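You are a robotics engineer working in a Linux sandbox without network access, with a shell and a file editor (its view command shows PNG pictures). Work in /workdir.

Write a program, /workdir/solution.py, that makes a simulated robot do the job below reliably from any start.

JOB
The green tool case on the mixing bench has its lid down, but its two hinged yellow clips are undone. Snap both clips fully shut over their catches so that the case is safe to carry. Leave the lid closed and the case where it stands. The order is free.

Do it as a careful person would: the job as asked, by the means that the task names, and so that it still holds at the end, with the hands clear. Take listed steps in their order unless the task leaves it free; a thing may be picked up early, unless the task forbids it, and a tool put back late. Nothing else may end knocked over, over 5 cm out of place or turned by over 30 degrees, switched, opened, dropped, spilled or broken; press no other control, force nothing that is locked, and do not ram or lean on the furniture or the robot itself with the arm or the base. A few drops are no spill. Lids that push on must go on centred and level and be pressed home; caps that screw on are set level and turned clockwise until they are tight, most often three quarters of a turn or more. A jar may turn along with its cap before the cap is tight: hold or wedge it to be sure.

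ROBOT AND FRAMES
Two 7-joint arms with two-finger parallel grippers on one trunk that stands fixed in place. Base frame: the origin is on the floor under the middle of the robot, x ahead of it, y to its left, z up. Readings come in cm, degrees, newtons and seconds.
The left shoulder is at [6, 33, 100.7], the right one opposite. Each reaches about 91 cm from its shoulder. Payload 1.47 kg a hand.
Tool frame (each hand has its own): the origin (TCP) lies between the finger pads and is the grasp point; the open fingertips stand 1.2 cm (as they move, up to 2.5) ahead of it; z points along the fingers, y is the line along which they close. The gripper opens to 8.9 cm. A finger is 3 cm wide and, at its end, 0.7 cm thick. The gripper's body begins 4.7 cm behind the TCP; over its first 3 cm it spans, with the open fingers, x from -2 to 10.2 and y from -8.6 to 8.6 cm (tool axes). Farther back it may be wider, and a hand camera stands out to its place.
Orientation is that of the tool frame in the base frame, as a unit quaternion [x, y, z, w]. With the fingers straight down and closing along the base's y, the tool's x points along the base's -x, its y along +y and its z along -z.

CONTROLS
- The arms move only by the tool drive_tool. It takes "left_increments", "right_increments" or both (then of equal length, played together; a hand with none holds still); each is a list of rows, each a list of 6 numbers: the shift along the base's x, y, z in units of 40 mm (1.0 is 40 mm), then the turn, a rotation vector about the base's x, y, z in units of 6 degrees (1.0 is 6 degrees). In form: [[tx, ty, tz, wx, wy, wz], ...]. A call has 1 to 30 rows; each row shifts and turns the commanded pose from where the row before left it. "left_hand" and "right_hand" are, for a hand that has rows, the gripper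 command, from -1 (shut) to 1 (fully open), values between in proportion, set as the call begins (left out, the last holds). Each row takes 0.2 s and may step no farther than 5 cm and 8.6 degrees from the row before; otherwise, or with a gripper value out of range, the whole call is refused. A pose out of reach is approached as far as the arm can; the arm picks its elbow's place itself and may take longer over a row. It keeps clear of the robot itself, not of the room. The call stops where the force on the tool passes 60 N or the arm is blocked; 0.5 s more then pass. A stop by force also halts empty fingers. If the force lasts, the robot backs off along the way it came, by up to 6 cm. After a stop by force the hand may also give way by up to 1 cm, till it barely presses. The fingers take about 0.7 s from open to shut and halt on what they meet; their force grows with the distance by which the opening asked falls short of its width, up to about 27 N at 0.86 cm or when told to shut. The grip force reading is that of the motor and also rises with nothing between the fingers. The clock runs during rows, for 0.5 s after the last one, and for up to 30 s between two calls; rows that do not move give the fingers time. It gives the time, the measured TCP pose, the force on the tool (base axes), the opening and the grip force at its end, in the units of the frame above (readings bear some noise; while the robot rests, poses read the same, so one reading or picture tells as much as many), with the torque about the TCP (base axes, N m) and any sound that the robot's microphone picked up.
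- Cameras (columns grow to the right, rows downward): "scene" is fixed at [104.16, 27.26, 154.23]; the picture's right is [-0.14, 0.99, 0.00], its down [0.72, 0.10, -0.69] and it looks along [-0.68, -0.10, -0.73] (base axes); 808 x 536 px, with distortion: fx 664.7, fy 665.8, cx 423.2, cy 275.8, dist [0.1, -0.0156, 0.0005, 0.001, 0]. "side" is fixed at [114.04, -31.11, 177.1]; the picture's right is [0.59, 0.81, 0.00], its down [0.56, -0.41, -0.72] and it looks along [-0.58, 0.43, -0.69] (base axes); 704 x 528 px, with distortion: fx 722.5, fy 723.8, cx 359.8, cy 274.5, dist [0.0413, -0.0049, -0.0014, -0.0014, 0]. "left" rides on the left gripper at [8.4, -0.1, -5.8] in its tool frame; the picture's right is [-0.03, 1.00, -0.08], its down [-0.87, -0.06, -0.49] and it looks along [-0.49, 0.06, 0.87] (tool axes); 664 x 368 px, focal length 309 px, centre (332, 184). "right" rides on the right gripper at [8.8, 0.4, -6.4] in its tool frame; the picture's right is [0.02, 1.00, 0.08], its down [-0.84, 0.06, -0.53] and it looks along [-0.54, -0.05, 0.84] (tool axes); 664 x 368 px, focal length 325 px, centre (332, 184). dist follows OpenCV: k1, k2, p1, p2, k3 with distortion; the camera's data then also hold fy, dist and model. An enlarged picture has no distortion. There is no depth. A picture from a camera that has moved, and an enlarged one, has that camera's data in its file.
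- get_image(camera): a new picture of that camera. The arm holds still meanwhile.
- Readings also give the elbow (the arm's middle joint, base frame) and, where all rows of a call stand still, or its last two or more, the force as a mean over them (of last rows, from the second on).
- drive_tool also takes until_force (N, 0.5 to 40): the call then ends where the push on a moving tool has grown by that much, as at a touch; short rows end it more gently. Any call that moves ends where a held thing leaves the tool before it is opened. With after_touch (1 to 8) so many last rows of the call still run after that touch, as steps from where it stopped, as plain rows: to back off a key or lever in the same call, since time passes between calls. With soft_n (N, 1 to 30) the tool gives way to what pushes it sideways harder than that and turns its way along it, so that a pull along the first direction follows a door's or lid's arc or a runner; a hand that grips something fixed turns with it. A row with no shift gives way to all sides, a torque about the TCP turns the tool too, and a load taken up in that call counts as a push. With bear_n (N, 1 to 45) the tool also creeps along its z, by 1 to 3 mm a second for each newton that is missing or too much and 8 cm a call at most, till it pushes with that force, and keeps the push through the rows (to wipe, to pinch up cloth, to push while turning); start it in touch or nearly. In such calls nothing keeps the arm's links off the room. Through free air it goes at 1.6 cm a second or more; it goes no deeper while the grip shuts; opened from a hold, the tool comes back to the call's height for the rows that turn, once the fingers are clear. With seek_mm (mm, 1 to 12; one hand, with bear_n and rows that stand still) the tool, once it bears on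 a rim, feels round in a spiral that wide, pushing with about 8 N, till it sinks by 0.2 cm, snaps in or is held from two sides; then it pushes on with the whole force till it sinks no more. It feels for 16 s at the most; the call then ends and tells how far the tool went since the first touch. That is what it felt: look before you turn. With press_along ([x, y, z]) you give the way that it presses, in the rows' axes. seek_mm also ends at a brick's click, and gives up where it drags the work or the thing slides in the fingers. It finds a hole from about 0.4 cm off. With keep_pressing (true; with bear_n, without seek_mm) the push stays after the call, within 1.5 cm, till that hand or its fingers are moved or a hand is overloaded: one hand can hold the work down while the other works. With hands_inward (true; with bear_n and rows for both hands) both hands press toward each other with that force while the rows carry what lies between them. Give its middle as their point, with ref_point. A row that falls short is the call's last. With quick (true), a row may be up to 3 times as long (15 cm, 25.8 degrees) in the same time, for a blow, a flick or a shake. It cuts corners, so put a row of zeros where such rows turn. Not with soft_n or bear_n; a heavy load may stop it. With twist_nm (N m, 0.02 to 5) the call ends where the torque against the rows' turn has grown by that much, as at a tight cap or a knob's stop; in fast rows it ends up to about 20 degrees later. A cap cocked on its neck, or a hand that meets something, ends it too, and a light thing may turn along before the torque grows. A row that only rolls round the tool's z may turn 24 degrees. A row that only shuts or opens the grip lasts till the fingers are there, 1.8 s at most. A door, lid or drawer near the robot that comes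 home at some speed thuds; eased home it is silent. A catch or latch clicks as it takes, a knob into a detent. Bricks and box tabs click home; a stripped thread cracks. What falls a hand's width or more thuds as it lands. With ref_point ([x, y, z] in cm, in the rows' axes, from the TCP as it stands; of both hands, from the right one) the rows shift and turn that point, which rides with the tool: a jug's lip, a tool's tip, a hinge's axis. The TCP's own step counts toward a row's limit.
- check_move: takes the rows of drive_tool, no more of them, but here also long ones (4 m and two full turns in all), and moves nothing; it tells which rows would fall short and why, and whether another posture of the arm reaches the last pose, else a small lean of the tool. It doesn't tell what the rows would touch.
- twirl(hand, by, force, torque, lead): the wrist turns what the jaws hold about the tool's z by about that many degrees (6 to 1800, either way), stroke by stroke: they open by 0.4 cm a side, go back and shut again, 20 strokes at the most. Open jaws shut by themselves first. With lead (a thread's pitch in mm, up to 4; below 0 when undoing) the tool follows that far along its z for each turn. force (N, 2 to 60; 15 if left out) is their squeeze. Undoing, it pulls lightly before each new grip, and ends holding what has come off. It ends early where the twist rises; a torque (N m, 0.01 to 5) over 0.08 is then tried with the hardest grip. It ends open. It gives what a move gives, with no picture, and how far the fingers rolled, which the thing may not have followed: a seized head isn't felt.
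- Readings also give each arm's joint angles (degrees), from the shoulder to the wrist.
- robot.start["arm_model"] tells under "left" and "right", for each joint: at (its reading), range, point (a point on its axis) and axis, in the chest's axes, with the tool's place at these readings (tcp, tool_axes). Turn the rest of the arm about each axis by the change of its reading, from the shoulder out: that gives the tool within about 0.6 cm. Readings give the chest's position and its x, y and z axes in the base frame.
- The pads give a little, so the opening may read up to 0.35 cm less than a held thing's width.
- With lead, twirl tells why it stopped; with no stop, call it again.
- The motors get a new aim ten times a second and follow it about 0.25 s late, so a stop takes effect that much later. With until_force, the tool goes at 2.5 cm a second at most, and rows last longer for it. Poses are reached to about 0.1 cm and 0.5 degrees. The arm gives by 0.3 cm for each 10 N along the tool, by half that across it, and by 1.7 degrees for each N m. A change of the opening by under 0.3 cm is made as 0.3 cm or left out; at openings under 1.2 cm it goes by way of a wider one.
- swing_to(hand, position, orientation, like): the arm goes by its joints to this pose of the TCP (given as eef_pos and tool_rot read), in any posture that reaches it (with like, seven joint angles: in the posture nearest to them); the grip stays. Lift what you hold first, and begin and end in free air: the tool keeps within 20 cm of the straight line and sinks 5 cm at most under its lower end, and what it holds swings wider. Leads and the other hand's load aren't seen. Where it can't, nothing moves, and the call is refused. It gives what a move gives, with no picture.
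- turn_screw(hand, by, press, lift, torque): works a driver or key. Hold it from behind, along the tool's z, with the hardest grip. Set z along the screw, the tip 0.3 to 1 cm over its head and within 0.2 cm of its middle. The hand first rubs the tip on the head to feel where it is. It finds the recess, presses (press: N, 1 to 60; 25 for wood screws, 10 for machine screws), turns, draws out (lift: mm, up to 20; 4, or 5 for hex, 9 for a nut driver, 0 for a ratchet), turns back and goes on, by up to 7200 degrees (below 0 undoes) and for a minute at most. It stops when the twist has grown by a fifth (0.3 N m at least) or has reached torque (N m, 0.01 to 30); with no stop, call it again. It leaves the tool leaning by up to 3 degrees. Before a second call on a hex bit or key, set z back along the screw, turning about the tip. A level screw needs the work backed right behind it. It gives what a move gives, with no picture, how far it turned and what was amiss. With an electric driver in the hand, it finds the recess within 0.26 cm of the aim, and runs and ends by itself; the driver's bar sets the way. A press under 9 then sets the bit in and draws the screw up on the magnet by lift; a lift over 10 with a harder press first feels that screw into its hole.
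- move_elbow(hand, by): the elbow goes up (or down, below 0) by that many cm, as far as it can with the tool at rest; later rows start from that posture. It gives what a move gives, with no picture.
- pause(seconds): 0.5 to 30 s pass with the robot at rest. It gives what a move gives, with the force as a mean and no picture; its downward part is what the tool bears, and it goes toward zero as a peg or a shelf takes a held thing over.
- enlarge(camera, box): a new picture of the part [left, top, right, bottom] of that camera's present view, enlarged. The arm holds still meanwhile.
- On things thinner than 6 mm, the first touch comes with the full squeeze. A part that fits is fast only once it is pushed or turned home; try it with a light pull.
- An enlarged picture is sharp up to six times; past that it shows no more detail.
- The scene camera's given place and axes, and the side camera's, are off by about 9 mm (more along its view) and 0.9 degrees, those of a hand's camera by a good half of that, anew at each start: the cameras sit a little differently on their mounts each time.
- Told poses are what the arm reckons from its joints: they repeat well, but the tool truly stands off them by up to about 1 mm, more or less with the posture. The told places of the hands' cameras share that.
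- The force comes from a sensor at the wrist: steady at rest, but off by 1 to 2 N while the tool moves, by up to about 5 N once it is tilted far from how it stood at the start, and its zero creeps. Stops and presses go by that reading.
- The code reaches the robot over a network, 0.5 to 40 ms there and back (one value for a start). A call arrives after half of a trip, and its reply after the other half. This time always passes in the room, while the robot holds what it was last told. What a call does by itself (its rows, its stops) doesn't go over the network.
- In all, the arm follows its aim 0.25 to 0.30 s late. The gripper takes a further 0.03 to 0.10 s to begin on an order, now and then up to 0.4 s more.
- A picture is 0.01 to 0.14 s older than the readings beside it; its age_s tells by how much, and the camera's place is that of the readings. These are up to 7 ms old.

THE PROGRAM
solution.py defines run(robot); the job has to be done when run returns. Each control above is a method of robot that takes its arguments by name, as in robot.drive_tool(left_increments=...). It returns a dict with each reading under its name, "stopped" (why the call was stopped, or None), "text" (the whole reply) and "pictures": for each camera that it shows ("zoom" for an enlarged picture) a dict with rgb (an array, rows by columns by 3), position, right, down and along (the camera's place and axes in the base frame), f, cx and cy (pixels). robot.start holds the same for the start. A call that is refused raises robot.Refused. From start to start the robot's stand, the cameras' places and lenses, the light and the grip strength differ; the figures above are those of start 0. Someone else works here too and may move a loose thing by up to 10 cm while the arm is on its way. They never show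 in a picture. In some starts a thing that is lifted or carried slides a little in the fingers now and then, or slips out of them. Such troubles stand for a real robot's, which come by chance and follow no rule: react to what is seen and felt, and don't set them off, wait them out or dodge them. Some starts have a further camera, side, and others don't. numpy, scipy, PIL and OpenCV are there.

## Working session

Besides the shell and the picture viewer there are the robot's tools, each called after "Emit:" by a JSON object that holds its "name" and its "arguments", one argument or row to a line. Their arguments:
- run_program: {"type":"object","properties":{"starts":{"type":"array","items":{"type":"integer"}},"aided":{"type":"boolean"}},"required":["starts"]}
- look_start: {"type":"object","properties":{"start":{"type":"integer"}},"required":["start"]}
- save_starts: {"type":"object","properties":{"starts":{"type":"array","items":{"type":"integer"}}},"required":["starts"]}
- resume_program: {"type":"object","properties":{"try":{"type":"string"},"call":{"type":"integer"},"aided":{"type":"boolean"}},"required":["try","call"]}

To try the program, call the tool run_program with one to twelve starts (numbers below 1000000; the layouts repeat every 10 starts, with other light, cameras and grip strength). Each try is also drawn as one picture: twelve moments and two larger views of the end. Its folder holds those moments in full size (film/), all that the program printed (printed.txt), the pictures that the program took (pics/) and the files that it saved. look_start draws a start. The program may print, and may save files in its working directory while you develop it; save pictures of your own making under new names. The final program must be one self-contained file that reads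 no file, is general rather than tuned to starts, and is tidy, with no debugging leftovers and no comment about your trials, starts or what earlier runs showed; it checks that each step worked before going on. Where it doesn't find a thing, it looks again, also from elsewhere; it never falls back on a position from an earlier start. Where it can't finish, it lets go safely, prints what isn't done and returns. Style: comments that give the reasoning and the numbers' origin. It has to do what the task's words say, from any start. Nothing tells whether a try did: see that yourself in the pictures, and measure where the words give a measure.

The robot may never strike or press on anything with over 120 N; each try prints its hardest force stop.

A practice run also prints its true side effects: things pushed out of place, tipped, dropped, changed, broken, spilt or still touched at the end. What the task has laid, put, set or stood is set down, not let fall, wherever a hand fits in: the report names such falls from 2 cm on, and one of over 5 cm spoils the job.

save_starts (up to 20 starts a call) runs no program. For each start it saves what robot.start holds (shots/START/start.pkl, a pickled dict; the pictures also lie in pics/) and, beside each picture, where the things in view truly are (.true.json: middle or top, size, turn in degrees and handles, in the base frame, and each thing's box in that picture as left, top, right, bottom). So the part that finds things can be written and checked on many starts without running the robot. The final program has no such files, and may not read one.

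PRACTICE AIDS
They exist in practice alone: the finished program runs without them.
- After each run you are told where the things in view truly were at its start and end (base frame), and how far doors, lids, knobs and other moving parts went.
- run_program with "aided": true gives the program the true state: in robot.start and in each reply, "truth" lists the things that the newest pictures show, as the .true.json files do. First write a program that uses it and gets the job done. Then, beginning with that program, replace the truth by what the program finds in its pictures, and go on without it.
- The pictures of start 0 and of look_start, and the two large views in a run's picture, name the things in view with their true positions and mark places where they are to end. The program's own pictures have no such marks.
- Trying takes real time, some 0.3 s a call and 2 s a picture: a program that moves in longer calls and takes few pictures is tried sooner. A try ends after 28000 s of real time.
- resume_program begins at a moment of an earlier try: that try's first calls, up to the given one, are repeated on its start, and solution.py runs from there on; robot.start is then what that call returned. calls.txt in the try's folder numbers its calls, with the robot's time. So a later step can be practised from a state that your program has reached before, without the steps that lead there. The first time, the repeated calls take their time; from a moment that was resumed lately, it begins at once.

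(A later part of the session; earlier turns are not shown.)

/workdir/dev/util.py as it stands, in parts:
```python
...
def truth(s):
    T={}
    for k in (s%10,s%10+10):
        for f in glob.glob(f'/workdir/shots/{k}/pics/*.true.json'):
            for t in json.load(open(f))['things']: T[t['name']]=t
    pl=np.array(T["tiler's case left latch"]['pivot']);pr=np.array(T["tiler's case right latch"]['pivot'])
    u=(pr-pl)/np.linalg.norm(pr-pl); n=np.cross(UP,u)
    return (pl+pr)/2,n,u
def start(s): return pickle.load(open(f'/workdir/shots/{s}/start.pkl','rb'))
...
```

```bash
cd /workdir; ls; ls dev runs | head -80; cat dev/p1_head.py dev/p2_vision.py
```

```text
dev
pics
runs
shots
solution.py
start0
dev:
base.py
m_left0.png
m_left1.png
m_right0.png
m_right1.png
m_scene0.png
m_scene1.png
m_side0.png
m_side1.png
p1_head.py
p2_vision.py
rect.png
rect.py
show.py
summ.py
tvis.py
util.py
vis.py

runs:
002_start8
003_start14
003_start18
003_start4
003_start8
004_start4
004_start8
005_start4
005_start8
006_start4
006_start8
007_start18
007_start24
007_start28
007_start34
007_start38
007_start44
007_start48
007_start54
008_start4
"""Snap both clips of the green tool case shut.

Each clip is hinged at its lower end and hangs out nearly level. Shut fingers reach
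under it, raise it and press it over its catch. The case slides under a much smaller
push than a catch takes, so the other hand backs the lid's rear edge meanwhile. Where
only one arm reaches, one of its fingers pins the lid while the wrist twists the other
finger into the clip. A clip counts as shut once it has clicked and is seen upright.

Units: cm, degrees, newtons. The case's own frame has its origin in the plane of the
lid's top, above the middle between the clips' hinges; x points from the clips to the
rear, y along the hinges and z up.
"""
from collections import namedtuple
from itertools import product

import cv2
import numpy as np
from scipy.spatial.transform import Rotation

UP = np.array([0.0, 0.0, 1.0])
LEVEL = np.array([1.0, 1.0, 0.0])
HANDS = ("left", "right")
CLIPS = ("left", "right")

# The case's nominal shape in its own frame. Its place, height and scale are found anew
# from the pictures and by touch.
FRONT, REAR, HALF_WIDTH, HEIGHT, ROUNDING = 0.6, 24.6, 17.0, 10.1, 1.1
LABEL_X, LABEL_HALF_DEPTH, LABEL_HALF_WIDTH = 12.6, 1.45, 7.7
CLIP_Y = {"left": 10.2, "right": -10.2}
HINGE_Z, CLIP_LENGTH, CLIP_HALF_WIDTH, CLIP_HALF_THICKNESS = -5.3, 3.8, 1.5, 0.2


def unit(v):
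    return v / np.linalg.norm(v, axis=-1, keepdims=True)


# ------------------------------------------------------------------ seeing the case

class Case(namedtuple("Case", "x y top yaw scale left right")):
    """Where the case stands, and how far each clip leans out from upright."""

    @property
    def axes(self):
        return Rotation.from_euler("z", self.yaw, degrees=True)

    @property
    def inward(self):
        return self.axes.apply([1.0, 0.0, 0.0])

    def at(self, x, y, z):
        return np.array(self[:3]) + self.scale * self.axes.apply([x, y, z])

    def near_clip(self, clip, out, up):
        """The point so far out from and above the middle of that clip's hinge."""
        return self.at(-out, CLIP_Y[clip], HINGE_Z + up)


def edge_samples():
    """Points along the edges of the box, the label and the upright clips.

    Each has its part, its place on the axis of the edge's rounding, the way out across
    the edge, the way along it and the rounding's radius.
    """
    x, y, z = np.eye(3)
    samples = []
    half_depth, thin = (REAR - FRONT) / 2, CLIP_HALF_THICKNESS
    middle, label = (FRONT + half_depth) * x - ROUNDING * z, LABEL_X * x
    for s in (1, -1):
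        samples += [("box", middle + s * (half_depth - ROUNDING) * x + t * y, s * x, y, ROUNDING)
                    for t in (-15, -13, -7.5, -5.5, -3.5, 3.5, 5.5, 7.5, 13, 15)]  # between the fittings
        samples += [("box", middle + s * (HALF_WIDTH - ROUNDING) * y + t * x, s * y, x, ROUNDING)
                    for t in np.linspace(-10, 10, 7)]
        samples += [("label", label + s * LABEL_HALF_DEPTH * x + t * y, s * x, y, 0)
                    for t in (-7, -5.5, 5.5, 7)]  # beside the lettering
        samples += [("label", label + s * LABEL_HALF_WIDTH * y + t * x, s * y, x, 0)
                    for t in (-0.6, 0.6)]
    for clip in CLIPS:
        hinge = CLIP_Y[clip] * y + HINGE_Z * z
        samples += [(clip, hinge + s * (CLIP_HALF_WIDTH - thin) * y + t * z, s * y, z, thin)
                    for s in (1, -1) for t in (1.0, 2.0, 3.0)]
        samples += [(clip, hinge + (CLIP_LENGTH - thin) * z + t * y, z, y, thin)
                    for t in (-0.9, -0.3, 0.3, 0.9)]
    return [np.array(column) for column in zip(*samples)]


PART, EDGE_POINT, EDGE_OUT, EDGE_ALONG, EDGE_RADIUS = edge_samples()
CHANNEL = np.select([PART == "box", PART == "label"], [0, 1], 2)
# How far to either side of an edge one can probe and still be on and just off the part.
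WIDEST_PROBE = np.where(PART == "box", 4.0, 1.4)


def placed_edges(fits):
    """The edge samples in the base frame, for many guesses (rows like a Case) at once."""
    lean = np.radians(fits[:, 5:6] * (PART == "left") + fits[:, 6:7] * (PART == "right"))
    yaw = np.radians(fits[:, 3:4])
    cos_lean, sin_lean, cos_yaw, sin_yaw = np.cos(lean), np.sin(lean), np.cos(yaw), np.sin(yaw)

    def turned(v):
        x = v[:, 0] * cos_lean - v[:, 2] * sin_lean
        z = v[:, 0] * sin_lean + v[:, 2] * cos_lean
        return np.stack([x * cos_yaw - v[:, 1] * sin_yaw, x * sin_yaw + v[:, 1] * cos_yaw, z], -1)

    local = turned(EDGE_POINT - HINGE_Z * UP) + HINGE_Z * UP
    return fits[:, None, :3] + fits[:, None, 4:5] * local, turned(EDGE_OUT), turned(EDGE_ALONG)


class View:
    """A picture, prepared for judging guesses at the case."""

    def __init__(self, picture):
        self.eye = np.array(picture["position"])
        self.axes = np.array([picture[k] for k in ("right", "down", "along")])
        self.focal = np.array([picture["f"], picture.get("fy", picture["f"])])
        self.centre = np.array([picture["cx"], picture["cy"]]) - 0.5
        self.k1, self.k2 = picture.get("dist", (0, 0))[:2]  # the other terms move under a pixel
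        # Steps in log colour depend on neither exposure nor colour cast; the offset keeps
        # the grain of dark pixels down. Channels: greener, brighter, yellower, each in units
        # of about half the step that box, label and clip show against what is around them.
        rgb = cv2.GaussianBlur(np.asarray(picture["rgb"], np.float32), (0, 0), 0.8)
        r, g, b = np.log(rgb + 10).transpose(2, 0, 1)
        self.colour = np.stack([(g - r) / 0.12, r / 0.4, ((r + g) / 2 - b) / 0.35], -1)

    def sample(self, points):
        """Each edge sample's own channel at these points; NaN outside the picture."""
        q = (points - self.eye) @ self.axes.T
        xy = q[..., :2] / np.maximum(q[..., 2:], 1e-3)
        r2 = np.minimum((xy ** 2).sum(-1, keepdims=True), 3)
        pixel = np.rint(self.centre + self.focal * xy * (1 + self.k1 * r2 + self.k2 * r2 ** 2))
        inside = np.clip(pixel, 0, np.array(self.colour.shape[1::-1]) - 1).astype(int)
        seen = (pixel == inside).all(-1) & (q[..., 2] > 3)
        return np.where(seen, self.colour[inside[..., 1], inside[..., 0], CHANNEL], np.nan)

    def support(self, edges, probe):
        """For each sample, near 1 where the expected colour step lies within the probe's reach."""
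        points, out, along = edges
        # A rounded edge shows where the line of sight grazes it.
        graze = unit(np.cross(along, points - self.eye))
        points = points + graze * (EDGE_RADIUS * np.sign((graze * out).sum(-1)))[..., None]
        reach = out * np.minimum(probe, WIDEST_PROBE)[:, None]
        return np.tanh(np.nan_to_num(self.sample(points - reach) - self.sample(points + reach)))


def score(views, fits, probe):
    """About how many edge samples the pictures bear out, for each guess."""
    totals = []
    for batch in np.array_split(fits, 1 + len(fits) // 2000):
        edges = placed_edges(batch)
        totals.append(sum(view.support(edges, probe).sum(1) for view in views))
    return np.concatenate(totals)


def best_fit(views, guesses, top_known):
    """Improve guesses by random steps, keeping fewer of them while the probe narrows.

    A picture can't tell a larger case from a nearer one, so the height is free until
    the lid has been touched, and the scale from then on.
    """
    rng = np.random.default_rng(0)
    spread = np.array([0.5, 0.5, 0 if top_known else 0.5, 2.0, 0.015 if top_known else 0, 0, 0])
    fits = guesses
    for probe, keep, trials, rounds in ((3.0, 240, 5, 3), (1.6, 120, 10, 5), (0.8, 20, 30, 6),
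                                        (0.4, 4, 80, 6), (0.2, 1, 150, 10)):
        fits = fits[np.argsort(-score(views, fits, probe))[:keep]]
        for _ in range(rounds):
            shape = (len(fits), trials)
            steps = rng.normal(size=(*shape, 7)) * spread * probe * rng.random((*shape, 1))
            # Mostly small changes of the clips' lean, now and then a leap.
            steps[..., 5:] = rng.normal(size=(*shape, 2)) * 60 * rng.random((*shape, 2)) ** 6
            steps[:, 0] = 0
            tried = fits[:, None] + steps
            tried[..., 4:] = np.clip(tried[..., 4:], [0.9, -2, -2], [1.1, 100, 100])
            scores = score(views, tried.reshape(-1, 7), probe).reshape(shape)
            fits = tried[np.arange(len(fits)), scores.argmax(1)]
    return Case(*fits[0])


def guesses_anywhere(count=40000):
    """Any place within the arms' reach, any heading, on a bench of any working height."""
    low, high = [5, -95, 88, -180, 1, 60, 60], [100, 95, 104, 180, 1, 90, 90]
    return np.random.default_rng(1).uniform(low, high, (count, 7))


def guesses_near(case, count=8000):
    """Around the last sighting, out to beyond the 10 cm by which someone may move a thing."""
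    rng = np.random.default_rng(2)
    steps = rng.uniform(-1, 1, (count, 7)) * [16, 16, 0, 35, 0, 0, 0]
    return np.array(case) + steps * np.sqrt(np.linspace(0, 1, count))[:, None]


def evidence(view, case, *parts, probe=0.5):
    return view.support(placed_edges(np.array([case])), probe)[0, np.isin(PART, parts)].sum()
```

```bash
cd /workdir; cat dev/base.py dev/util.py dev/tvis.py dev/show.py; echo ------; tail -80 solution.py
```

```text
import numpy as np, cv2, pickle
from scipy.spatial.transform import Rotation as Rot
UP=np.array([0,0,1.])
def unit(v):
    v=np.asarray(v,float); return v/np.linalg.norm(v)
class R:
    def __init__(s,robot):
        s.r=robot; s.last=robot.start; s.T={}
        s.note(robot.start)
    def note(s,o):
        if 'left_eef_pos' in o or 'right_eef_pos' in o: s.last={**s.last,**o}
        t=o.get('truth')
        if t:
            if isinstance(t,dict): t=t.get('things',t)
            for x in t: s.T[x['name']]=x
        return o
    def pose(s,h):
        return np.array(s.last[h+'_eef_pos']),Rot.from_quat(s.last[h+'_tool_rot'])
    def rows(s,h,p,Rm=None,step=3.0,deg=7):
        p0,R0=s.pose(h)
        w=(Rm*R0.inv()).as_rotvec(degrees=True) if Rm is not None else np.zeros(3)
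        d=np.array(p)-p0
        n=int(max(1,np.ceil(np.linalg.norm(d)/step),np.ceil(np.linalg.norm(w)/deg)))
        return [list(map(float,np.r_[d/4/n,w/6/n]))]*n
    def go(s,h,p,Rm=None,step=3.0,grip=None,**kw):
        rows=s.rows(h,p,Rm,step)
        for i in range(0,len(rows),30):
            a={h+'_increments':rows[i:i+30]}
            if grip is not None: a[h+'_hand']=grip
            o=s.note(s.r.drive_tool(**a,**kw))
            if o['stopped']: break
        return o
def frame(s):
    L=s.T["tiler's case left latch"];Rr=s.T["tiler's case right latch"]
    pl=np.array(L['pivot']);pr=np.array(Rr['pivot'])
    u=unit(pr-pl); n=np.cross(UP,u)
    return pl,pr,u,n
def ori(n,pitch,camup=False):
    p=np.radians(pitch); z=n*np.cos(p)-UP*np.sin(p); x=-(n*np.sin(p)+UP*np.cos(p))
    if camup: x=-x
    return Rot.from_matrix(np.c_[x,np.cross(z,x),z])
class C(R):
    """tracks commanded poses, logs"""
    def __init__(s,robot):
        s.log=[]; s.tag=''
        super().__init__(robot)
        s.cmd={h:s.pose(h) for h in('left','right')}
    def note(s,o):
        super().note(o)
        s.log.append((s.tag,{k:v for k,v in o.items() if k not in('pictures','truth','text')},dict(s.T,cmd={h:(c[0],c[1].as_quat()) for h,c in getattr(s,'cmd',{}).items()})))
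        return o
    def save(s): pickle.dump(s.log,open('log.pkl','wb'))
    def mv(s,goals,step=3.0,deg=7,grip={},still=0,**kw):
        D={}
        for h,(p,Q) in goals.items():
            p0,R0=s.cmd[h]; Q=R0 if Q is None else Q
            D[h]=(np.array(p)-p0,(Q*R0.inv()).as_rotvec(degrees=True)); s.cmd[h]=(np.array(p,float),Q)
        n=int(max(max(1,np.ceil(np.linalg.norm(d)/step),np.ceil(np.linalg.norm(w)/deg)) for d,w in D.values()))
        rows={h:[list(map(float,np.r_[d/4/n,w/6/n]))]*n+[[0]*6]*still for h,(d,w) in D.items()}
        for i in range(0,n+still,30):
            a={h+'_increments':r[i:i+30] for h,r in rows.items()}
            a.update({h+'_hand':g for h,g in grip.items()})
            o=s.note(s.r.drive_tool(**a,**kw))
            if o['stopped']:
                if 'until_force' not in kw: print(s.tag,'STOP',o['stopped'])
                for h in goals: s.cmd[h]=s.pose(h)
                break
        return o
    def by(s,**d):
        kw={k:d.pop(k) for k in list(d) if k not in('left','right')}
        return s.mv({h:(s.cmd[h][0]+v,None) for h,v in d.items()},**kw)
    def F(s,h): return np.array(s.last[h+'_wrist_force'])
def tipz(w): return np.sqrt(5.5**2-(w/2-.9)**2)-3.0
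def straddle(n,m,slope,c=(2.2,3.5,2.0)):
    """m: toward the middle. returns R,w,a,b (tool frame corners)"""
    C=c[0]*n+c[1]*m+c[2]*UP
    al,be=np.cos(np.radians(slope)),np.sin(np.radians(slope))
    z=unit(al*n-be*UP+m*(c[2]*be-c[0]*al)/c[1])
    y=unit(C); x=np.cross(y,z); x*=np.sign(x@n); w=np.linalg.norm(C); xb=1.5
    if x[2]>0:
        w=np.sqrt(w*w-9); t=np.arctan2(3,w)
        x,y=x*np.cos(t)-y*np.sin(t),y*np.cos(t)+x*np.sin(t); xb=-1.5
    Q=Rot.from_matrix(np.c_[x,np.cross(z,x),z]); sg=np.sign(np.cross(z,x)@y)
    return Q,w,np.array([1.5,-sg*w/2,tipz(w)]),np.array([xb,sg*w/2,tipz(w)])
import pickle,json,glob,numpy as np,cv2
from PIL import Image
UP=np.array([0,0,1.])
def truth(s):
    T={}
    for k in (s%10,s%10+10):
        for f in glob.glob(f'/workdir/shots/{k}/pics/*.true.json'):
            for t in json.load(open(f))['things']: T[t['name']]=t
    pl=np.array(T["tiler's case left latch"]['pivot']);pr=np.array(T["tiler's case right latch"]['pivot'])
    u=(pr-pl)/np.linalg.norm(pr-pl); n=np.cross(UP,u)
    return (pl+pr)/2,n,u
def start(s): return pickle.load(open(f'/workdir/shots/{s}/start.pkl','rb'))
def loadpic(p):
    d=json.load(open(p[:-4]+'.json')); d={k:(np.array(v) if isinstance(v,list) else v) for k,v in d.items()}; d['rgb']=np.array(Image.open(p).convert('RGB')); return d
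def proj(c,P):
    q=(P-c['position'])@np.array([c['right'],c['down'],c['along']]).T
    x,y=q[...,0]/q[...,2],q[...,1]/q[...,2]
    k1,k2,p1,p2,k3=c.get('dist',np.zeros(5)); r=x*x+y*y; g=1+k1*r+k2*r*r
    return np.stack([c['cx']+c['f']*(x*g+2*p1*x*y+p2*(r+2*x*x)),c['cy']+c.get('fy',c['f'])*(y*g+p1*(r+2*y*y)+2*p2*x*y)],-1)
import sys,time
from util import *
from vis import *
from multiprocessing import Pool
def f(s):
    st=start(s); o,n,u=truth(s); t=time.time()
    V=[View(st['pictures'][c]) for c in ('scene','left','right')]
    c=best_fit(V,guesses_anywhere(),False)
    d=np.array(c[:3])-o-5.3*UP
    return '%d d %5.1f %5.1f %5.1f yaw %6.1f ang %3.0f %3.0f'%(s,d@n,d@u,d[2],(c.yaw-np.degrees(np.arctan2(n[1],n[0]))+180)%360-180,c.left,c.right)+' '+' | '.join('%.0f %.0f %.0f'%tuple(evidence(v,c,*p,probe=1) for p in (['box'],['label'],CLIPS)) for v in V)+' t %.1f'%(time.time()-t)+' J %s %s'%([int(st['left_joint angles'][i]) for i in (0,6)],[int(st['right_joint angles'][i]) for i in (0,6)])+(' side' if 'side' in st['pictures'] else '')
if __name__=='__main__':
    for r in Pool(2).imap(f,range(int(sys.argv[1]),int(sys.argv[2]))): print(r)
import sys,pickle,numpy as np
UP=np.array([0,0,1.])
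log=pickle.load(open(sys.argv[1]+'/log.pkl','rb')); side=sys.argv[2] if len(sys.argv)>2 else 'left'
T=log[0][2]; pl=np.array(T["tiler's case left latch"]['pivot']);pr=np.array(T["tiler's case right latch"]['pivot'])
u=(pr-pl)/np.linalg.norm(pr-pl); n=np.cross(UP,u); M=np.array([n,u,UP]); P=pl if side=='left' else pr
f=lambda v,k=1:' '.join('%.*f'%(k,x) for x in v)
for tag,o,T in log:
    if not tag or 'left_eef_pos' not in o: continue
    t=T[f"tiler's case {side} latch"]
    print(tag,'R',f(M@o['right_wrist_force']),'@',f(M@(o['right_eef_pos']-P),2),'L',f(M@o['left_wrist_force']),'@',f(M@(o['left_eef_pos']-P),2),'|',t['now'],f((M@(t['pivot']-P))[:2]),o.get('heard',''),o['stopped'] or '')
------
    def mv(s,goals,step=3.0,deg=7,grip={},still=0,**kw):
        D={}
        for h,(p,Q) in goals.items():
            p0,R0=s.cmd[h]; Q=R0 if Q is None else Q
            D[h]=(np.array(p)-p0,(Q*R0.inv()).as_rotvec(degrees=True)); s.cmd[h]=(np.array(p,float),Q)
        n=int(max(max(1,np.ceil(np.linalg.norm(d)/step),np.ceil(np.linalg.norm(w)/deg)) for d,w in D.values()))
        rows={h:[list(map(float,np.r_[d/4/n,w/6/n]))]*n+[[0]*6]*still for h,(d,w) in D.items()}
        for i in range(0,n+still,30):
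            a={h+'_increments':r[i:i+30] for h,r in rows.items()}
            a.update({h+'_hand':g for h,g in grip.items()})
            o=s.note(s.r.drive_tool(**a,**kw))
            if o['stopped']:
                if 'until_force' not in kw: print(s.tag,'STOP',o['stopped'])
                for h in goals: s.cmd[h]=s.pose(h)
                break
        return o
    def by(s,**d):
        kw={k:d.pop(k) for k in list(d) if k not in('left','right')}
        return s.mv({h:(s.cmd[h][0]+v,None) for h,v in d.items()},**kw)
    def F(s,h): return np.array(s.last[h+'_wrist_force'])
def tipz(w): return np.sqrt(5.5**2-(w/2-.9)**2)-3.0
def straddle(n,m,slope,c=(2.2,3.5,2.0)):
    """m: toward the middle. returns R,w,a,b (tool frame corners)"""
    C=c[0]*n+c[1]*m+c[2]*UP
    al,be=np.cos(np.radians(slope)),np.sin(np.radians(slope))
    z=unit(al*n-be*UP+m*(c[2]*be-c[0]*al)/c[1])
    y=unit(C); x=np.cross(y,z); x*=np.sign(x@n); w=np.linalg.norm(C); xb=1.5
    if x[2]>0:
        w=np.sqrt(w*w-9); t=np.arctan2(3,w)
        x,y=x*np.cos(t)-y*np.sin(t),y*np.cos(t)+x*np.sin(t); xb=-1.5
    Q=Rot.from_matrix(np.c_[x,np.cross(z,x),z]); sg=np.sign(np.cross(z,x)@y)
    return Q,w,np.array([1.5,-sg*w/2,tipz(w)]),np.array([xb,sg*w/2,tipz(w)])
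def one(s,h,side,slope,e,V):
    robot=s.r
    name=f"tiler's case {side} latch"
    pl,pr,u,n=frame(s); P=np.array(s.T[name]['pivot']); m=u if side=='left' else -u
    home=s.cmd[h]
    Rm=ori(n,58); corner=np.array([-1.5,0,2.43])
    def tcp(out,up): return P-n*out+UP*up-Rm.apply(corner)
    s.tag=''
    s.mv({h:(tcp(8,8),Rm)},grip={h:-1})
    s.mv({h:(tcp(6,-1.8),Rm)})
    for a in [(2.4,-1.8),(2.4,2.2),(.55,3.2)]:
        s.mv({h:(tcp(*a),Rm)},step=1)
    s.mv({h:(tcp(3,10),Rm)})
    Q,w,a,b=straddle(n,m,slope,(2.2,e,2.0))
    if Q.apply([1,0,0])@n>.5:
        Q=Q*Rot.from_euler('z',180,degrees=True); a=a*[-1,-1,1]; b=b*[-1,-1,1]
    P=np.array(s.T[name]['pivot'])
    A=P-n*.9+UP*3.3
    s.mv({h:(A+UP*6-Q.apply(a),Q)},grip={h:w/8.9*2-1})
    s.mv({h:(A+UP*1-Q.apply(a),Q)})
    def rep(tag):
        o=s.last; p,q=s.pose(h); f=s.F(h); M=np.array([n,m,UP]); t=s.T[name]
        mo=np.array(o[h+'_moment'])*100-np.cross(q.apply(b),f)
        pl2,pr2,u2,n2=frame(s); P2=np.array(t['pivot']); M2=np.array([n2,u2*np.sign(m@u),UP])
        print(tag,'F',(M@f).round(0),'Mz %.0f'%mo[2],'A',(M2@(p+q.apply(a)-P2)).round(2),'B',(M2@(p+q.apply(b)-P2)).round(2),'w',o[h+'_width'],o[h+'_gripper_force'],'|',t['now'],(M@(P2-P))[:2].round(1),'%.1f'%np.degrees(np.cross(u,u2)[2]),s.log[-1][1].get('heard',''),(o['stopped'] or '')[20:60])
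    s.tag='touch'; s.by(**{h:-UP*2},step=.3,until_force=3); rep('touch')
    def bear(N,d=np.zeros(3),tw=0,k=2,grip=None):
        q=s.pose(h)[1]
        kw={h+'_increments':[list(map(float,np.r_[d/4/k,UP*tw/6/k]))]*k}
        if grip is not None: kw[h+'_hand']=grip
        return s.note(robot.drive_tool(**kw,bear_n=N,press_along=list(pa),keep_pressing=True,ref_point=list(q.apply(b))))
    rad=unit((P-[6,33 if h=='left' else -33,0])*[1,1,0]); pa=unit(-UP-rad*.2)
    for N in (20,V,V,V):
        f=s.F(h)*[1,1,0]
        bear(N,(f+n*N*.1)*.025); rep('bear')
    sg=np.sign(np.cross(-m,n)[2])
    for i in range(14):
        o=bear(V,tw=sg*2,grip=-1 if i==3 else None); rep('tw%d'%i)
        if o['stopped'] or s.T[name]['now']<.5: break
    s.cmd[h]=s.pose(h)
    s.by(**{h:UP*8},grip={h:w/8.9*2-1}); s.cmd[h]=s.pose(h); rep('up')
    s.mv({h:home})
def run(robot):
    np.set_printoptions(suppress=True)
    s=C(robot)
    one(s,'left','left',86,4,45)
    one(s,'right','right',45,5,45)
    s.save()
```

```bash
cd /workdir; ls shots/2/pics runs/008_start4 runs/008_start4/*; cat runs/008_start4/printed.txt | head -60; python3 -c "
import json
d=json.load(open('shots/2/pics/000_scene.true.json'))
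for t in d['things']: print(t)
"; nproc
```

```text
runs/008_start4/calls.txt
runs/008_start4/film.png
runs/008_start4/log.pkl
runs/008_start4/printed.txt
runs/008_start4/solution.py

runs/008_start4:
calls.txt
film
film.png
log.pkl
pics
printed.txt
solution.py

runs/008_start4/film:
00_0s.png
01_6s.png
02_11s.png
03_17s.png
04_24s.png
05_30s.png
06_30s.png
07_36s.png
08_41s.png
09_46s.png
10_52s.png
11_55s.png

runs/008_start4/pics:
000_left.json
000_left.png
000_right.json
000_right.png
000_scene.json
000_scene.png
000_side.json
000_side.png

shots/2/pics:
000_left.json
000_left.png
000_left.true.json
000_right.json
000_right.png
000_right.true.json
000_scene.json
000_scene.png
000_scene.true.json
000_side.json
000_side.png
000_side.true.json
touch F [-0. -1.  0.] Mz -5 A [-0.93  0.05  3.23] B [1.25 4.06 5.24] w 4.91 0.0 | 6.7 [0. 0.] -0.1  ft hand): the force on the tool changed 
bear F [-3. -1. 11.] Mz -6 A [-0.94  0.07  3.08] B [1.23 4.03 5.18] w 5.04 3.5 | 6.7 [0. 0.] -0.1  
bear F [-4. -1. 23.] Mz -7 A [-0.84  0.19  2.92] B [1.28 4.11 5.15] w 5.19 7.4 | 6.7 [0. 0.] -0.1  
bear F [-5. -1. 34.] Mz -5 A [-0.78  0.26  2.71] B [1.28 4.14 5.07] w 5.4 12.0 | 6.7 [0. 0.] -0.1  
bear F [-6. -1. 41.] Mz -12 A [-0.73  0.35  2.59] B [1.3  4.19 5.03] w 5.52 15.6 | 6.7 [0. 0.] -0.1  
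tw0 F [-1. -1.  3.] Mz -3 A [-0.53  0.15  2.75] B [1.32 4.05 5.24] w 5.0 0.1 | 6.7 [0.  0.2] 0.3  ft hand): the arm was blocked (hand on s
up F [ 0. -0. -0.] Mz -8 A [-0.61  0.12 10.51] B [ 1.27  4.04 12.96] w 5.04 0.0 | 6.8 [0.  0.2] 0.3  
touch F [-0. -0.  0.] Mz 3 A [-4.7   1.31  0.94] B [-0.14  0.45  4.45] w 4.91 0.1 | 6.7 [0. 0.] 0.3  
bear F [-2. -1. 10.] Mz -1 A [-4.84  1.4   0.43] B [-0.34  0.55  4.02] w 5.08 4.2 | 8.2 [0. 0.] 0.3  
bear F [-6. -1. 25.] Mz -5 A [-4.87  1.4   0.18] B [-0.49  0.58  3.91] w 5.28 9.7 | 10.2 [0. 0.] 0.3  
bear F [-0.  1.  1.] Mz -11 A [-9.15  1.76 -2.57] B [-4.68  0.57  0.95] w 4.96 0.0 | 72.8 [3.9 0.3] 4.5  
bear F [-0. -0.  0.] Mz 0 A [-9.32  1.64 -3.87] B [-4.84  0.46 -0.36] w 4.96 0.0 | 72.8 [3.9 0.3] 4.5  
tw0 F [-1.  3.  6.] Mz -14 A [-9.59  1.79 -4.71] B [-5.08  0.75 -1.19] w 5.0 0.6 | 72.8 [3.9 0.3] 4.5  
tw1 F [-0.  2.  4.] Mz -6 A [-9.85  1.63 -6.03] B [-5.3   0.71 -2.52] w 5.12 0.7 | 72.8 [3.9 0.3] 4.5  
tw2 F [ 3.  5. 13.] Mz -29 A [-9.95  1.69 -6.64] B [-5.37  0.93 -3.14] w 5.12 0.0 | 72.8 [3.9 0.3] 4.5  
tw3 F [ 9. -1. 21.] Mz 13 A [-9.52  1.03 -6.17] B [-5.04  0.49 -2.51] w 1.08 25.0 | 72.8 [3.9 0.3] 4.5  
tw4 F [ 8.  0. 38.] Mz -7 A [-9.58  0.95 -6.25] B [-5.14  0.62 -2.5 ] w 1.08 24.7 | 72.8 [3.9 0.3] 4.5  
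tw5 F [ 4. -1. 45.] Mz -9 A [-9.62  0.88 -6.26] B [-5.19  0.72 -2.49] w 1.08 24.9 | 72.8 [3.9 0.3] 4.5  
tw6 F [-0. -1. 48.] Mz -15 A [-9.66  0.85 -6.26] B [-5.22  0.82 -2.5 ] w 1.08 25.2 | 72.8 [3.9 0.3] 4.5  
tw7 F [-4. -1. 50.] Mz -9 A [-9.74  0.74 -6.26] B [-5.27  0.91 -2.54] w 1.08 25.0 | 72.8 [3.9 0.3] 4.5  
tw8 F [-8.  1. 52.] Mz -30 A [-9.76  0.66 -6.27] B [-5.29  0.99 -2.56] w 1.08 25.1 | 72.8 [3.9 0.3] 4.5  
tw9 F [-8.  1. 52.] Mz -32 A [-9.76  0.67 -6.27] B [-5.29  1.   -2.56] w 1.08 25.5 | 72.8 [3.9 0.3] 4.5  
tw10 F [-7.  3. 52.] Mz -20 A [-9.76  0.63 -6.27] B [-5.29  1.   -2.57] w 1.08 25.2 | 72.8 [3.9 0.3] 4.5  
tw11 F [-8.  3. 52.] Mz -20 A [-9.76  0.63 -6.27] B [-5.29  1.   -2.57] w 1.08 25.1 | 72.8 [3.9 0.3] 4.5  
tw12 F [-7.  3. 52.] Mz -23 A [-9.76  0.63 -6.27] B [-5.29  1.   -2.57] w 1.08 25.4 | 72.8 [3.9 0.3] 4.5  
tw13 F [-8.  3. 52.] Mz -21 A [-9.76  0.63 -6.27] B [-5.29  1.   -2.57] w 1.08 24.9 | 72.8 [3.9 0.3] 4.5  
touch STOP stopped in row 2 (right hand): the force on the tool passed its limit at 60 N (the readings are from after the stop); the commanded pose is now the measured one
up F [-8. -2. 25.] Mz -18 A [-10.32   1.05  -6.69] B [-5.78  1.23 -3.06] w 3.92 0.0 | 72.8 [3.9 0.3] 4.5  ght hand): the force on the tool passed 
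{'name': "tiler's case left latch", 'centre': [32.5, -43.2, 90.2], 'handles': [[31.3, -42.1, 90.3]], 'moves': 'turns', 'axis': [-0.69, -0.73, 0.0], 'pivot': [33.8, -44.4, 89.9], 'now': 80.0, 'shut_open': [0.0, 80.0], 'box': [486, 324, 522, 352]}
{'name': "tiler's case right latch", 'centre': [18.4, -58.0, 90.2], 'handles': [[17.3, -56.9, 90.3]], 'moves': 'turns', 'axis': [-0.69, -0.73, 0.0], 'pivot': [19.7, -59.2, 89.9], 'now': 80.0, 'shut_open': [0.0, 80.0], 'box': [444, 454, 491, 495]}
{'name': "tiler's case lid", 'centre': [35.7, -60.3, 94.6], 'handles': [[26.5, -51.5, 94.3]], 'moves': 'turns', 'axis': [0.69, 0.73, 0.0], 'pivot': [44.7, -68.8, 92.0], 'now': -0.0, 'shut_open': [0.0, 105.0], 'box': [481, 279, 805, 542]}
{'name': "tiler's case", 'centre': [35.9, -60.5, 88.5], 'size': [34.0, 24.0, 6.8], 'yaw': -134.0, 'tilt': 0, 'foot_top_z': [85.1, 91.9], 'box': [480, 522, 492, 537]}
{'name': 'mixing scale tare button', 'centre': [48.1, -36.0, 87.0], 'handles': [[48.1, -36.0, 87.2]], 'moves': 'slides', 'axis': [0.0, 0.0, -1.0], 'now': -0.0, 'shut_open': [0.0, 0.2]}
{'name': 'mixing scale', 'centre': [57.6, -32.2, 86.0], 'size': [17.0, 22.0, 1.8], 'yaw': -100.0, 'tilt': 0, 'foot_top_z': [85.1, 86.9], 'box': [514, 227, 697, 297]}
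{'name': 'primer pot', 'centre': [58.9, -70.1, 90.1], 'size': [11.0, 11.0, 10.0], 'yaw': -50.0, 'tilt': 0, 'foot_top_z': [85.1, 95.2], 'box': [805, 351, 831, 462]}
{'name': 'paint pot', 'centre': [46.6, -78.3, 90.6], 'size': [11.0, 11.0, 11.0], 'yaw': -46.0, 'tilt': 0, 'foot_top_z': [85.1, 96.2], 'box': [801, 441, 833, 543]}
2
```

View /workdir/dev/m_scene0.png

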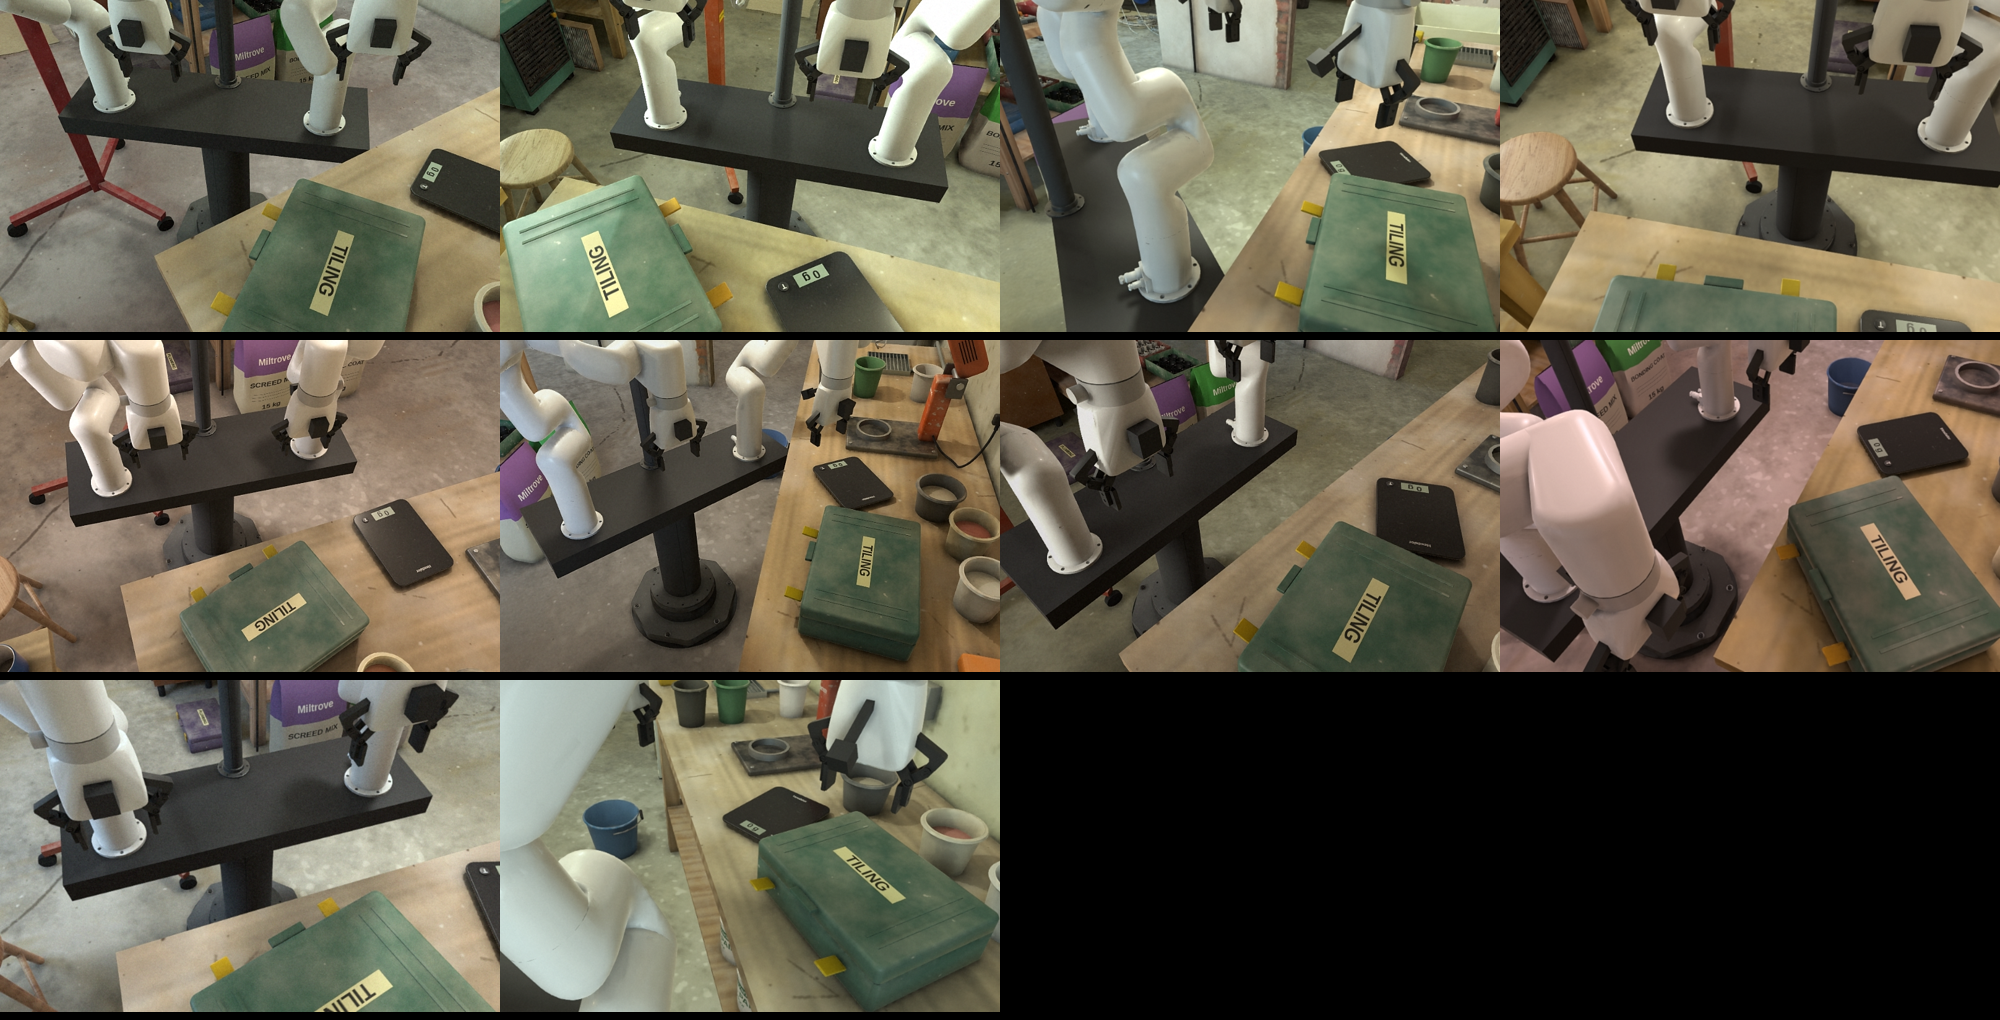

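```bash
cd /workdir/dev; cat > /tmp/a.py <<'E'
import sys; sys.path.insert(0,'/workdir/dev')
from util import *
np.set_printoptions(suppress=True,precision=2)
st=start(0); m=st['arm_model']
print({k:(v if k not in('left','right') else '') for k,v in m.items()})
for h in ('left','right'):
    print(h, m[h])
for s in range(10):
    T={}
    for k in (s,s+10):
        for f in glob.glob(f'/workdir/shots/{k}/pics/*.true.json'):
            for t in json.load(open(f))['things']: T[t['name']]=t
    o,n,u=truth(s)
    print(s,[(k[:10],round((np.array(t['centre'])-o)@n),round(-(np.array(t['centre'])-o)@u),round(t['foot_top_z'][1]-o[2]-5.3,1)) for k,t in T.items() if 'foot_top_z' in t and 'tiler' not in k and 'centre' in t])
for s in range(0,40,3):
    st=start(s); print(s,st['left_eef_pos'],st['right_eef_pos'],[int(j) for j in st['left_joint angles']],[int(j) for j in st['right_joint angles']])
E
python3 /tmp/a.py
```

```text
{'left': '', 'right': ''}
left {'at': [-60.98, -38.63, 33.26, 117.8, 20.17, 95.59, 148.2], 'range': [[-175.0, 175.0], [-116.0, 118.0], [-175.0, 175.0], [-3.0, 181.0], [-175.0, 175.0], [-95.0, 178.0], [-175.0, 175.0]], 'point': [[6.0, 33.0, 0.0], [6.0, 33.0, 0.0], [-2.87, 17.0, 22.89], [1.31, 18.61, 25.63], [31.08, 33.93, 36.21], [31.08, 33.93, 36.21], [37.54, 37.93, 26.51]], 'axis': [[0.0, 0.0, -1.0], [-0.8744, 0.4852, 0.0], [0.3029, 0.5459, -0.7812], [-0.5234, 0.7803, 0.3424], [-0.8458, -0.5245, -0.0976], [-0.5269, 0.8499, -0.0008], [-0.0005, 0.0006, 1.0]], 'slides': [False, False, False, False, False, False, False], 'tcp': [37.55, 37.92, 11.53], 'tool_axes': [[-1.0, 0.0001, -0.0005], [0.0001, 1.0, -0.0006], [0.0005, -0.0006, -1.0]]}
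right {'at': [147.73, -54.19, -63.08, 98.73, -48.7, 105.82, -98.62], 'range': [[-175.0, 175.0], [-116.0, 118.0], [-175.0, 175.0], [-3.0, 181.0], [-175.0, 175.0], [-95.0, 178.0], [-175.0, 175.0]], 'point': [[6.0, -33.0, 0.0], [6.0, -33.0, 0.0], [26.09, -45.69, 17.14], [27.41, -40.99, 19.07], [37.93, -10.69, 33.38], [37.93, -10.69, 33.38], [39.07, -3.16, 23.69]], 'axis': [[0.0, 0.0, 1.0], [-0.5339, -0.8455, 0.0], [0.6857, -0.433, 0.5851], [-0.6829, -0.1043, 0.7231], [0.145, 0.9507, 0.2741], [-0.9886, 0.1505, 0.0009], [-0.0006, 0.0017, -1.0]], 'slides': [False, False, False, False, False, False, False], 'tcp': [39.06, -3.13, 8.71], 'tool_axes': [[-1.0, 0.0007, 0.0006], [0.0007, 1.0, 0.0017], [-0.0006, 0.0017, -1.0]]}
0 [('mixing sca', 33, 36, np.float64(-8.3))]
1 [('mixing sca', -18, 22, np.float64(-8.3))]
2 [('mixing sca', 9, 35, np.float64(-8.3)), ('primer pot', 36, 9, np.float64(-0.0)), ('paint pot', 33, -5, np.float64(1.0))]
3 [('mixing sca', 9, 30, np.float64(-8.3))]
4 [('mixing sca', 12, 42, np.float64(-8.3))]
5 [('mixing sca', 6, 39, np.float64(-8.3)), ('plaster po', 30, 34, np.float64(-1.1))]
6 [('mixing sca', 12, 36, np.float64(-8.3))]
7 [('mug', -35, -27, np.float64(-10.6)), ('mixing sca', 39, 31, np.float64(-8.3))]
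8 [('mixing sca', 15, 42, np.float64(-8.3))]
9 [('paint pot', 34, -14, np.float64(0.9)), ('mixing sca', 16, 34, np.float64(-8.3)), ('primer pot', 38, 5, np.float64(-0.1))]
0 [37.56, 37.91, 112.23] [39.06, -3.13, 109.4] [-61, -38, 33, 117, 20, 95, 148] [147, -54, -63, 98, -48, 105, -98]
3 [38.02, 9.41, 116.5] [31.69, -22.95, 117.14] [44, -12, -6, 97, -1, 95, -142] [67, -40, -24, 112, -16, 104, -136]
6 [31.86, 3.04, 117.94] [36.66, -28.25, 112.13] [45, -12, 2, 94, 0, 97, -131] [80, -50, -39, 117, -30, 103, -134]
9 [39.15, -1.06, 113.93] [40.99, -43.25, 115.68] [41, 1, 4, 87, 0, 91, -134] [-54, -22, 28, 104, 10, 95, 152]
12 [31.94, -2.39, 117.06] [33.52, -40.29, 112.63] [46, -4, 6, 87, 0, 96, -126] [-57, -42, 25, 121, 17, 97, 144]
15 [36.04, 15.33, 109.29] [37.06, -12.68, 107.2] [65, -28, -26, 119, -12, 86, -136] [40, -21, -6, 120, -2, 80, -144]
18 [38.22, 8.62, 108.99] [31.05, -23.86, 115.85] [48, -14, -10, 111, -2, 82, -140] [66, -43, -24, 116, -17, 103, -135]
21 [36.8, 13.54, 114.0] [34.56, -18.37, 111.3] [69, -23, -27, 108, -10, 92, -136] [60, -33, -22, 120, -12, 90, -139]
24 [38.29, 8.29, 114.07] [40.28, -22.83, 110.39] [44, -12, -5, 101, -1, 90, -141] [88, -41, -46, 114, -29, 95, -133]
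27 [38.43, 7.74, 109.19] [35.89, -33.54, 110.16] [45, -13, -6, 110, -1, 82, -140] [75, -58, -40, 122, -34, 105, -138]
30 [43.1, 44.57, 112.15] [46.31, 0.04, 110.88] [-81, -28, 47, 107, 20, 92, 143] [28, 9, 12, 82, -2, 88, -139]
33 [37.94, 9.75, 116.44] [39.58, -24.0, 110.22] [39, -13, -2, 98, 0, 94, -143] [86, -44, -45, 116, -30, 96, -133]
36 [42.06, 50.42, 115.74] [31.58, -23.18, 117.95] [-41, -12, 13, 98, 2, 93, 151] [67, -40, -24, 111, -16, 105, -136]
39 [38.84, -5.01, 108.47] [34.01, -39.37, 113.92] [39, 4, 10, 91, 0, 83, -130] [-57, -41, 26, 118, 16, 99, 145]
```

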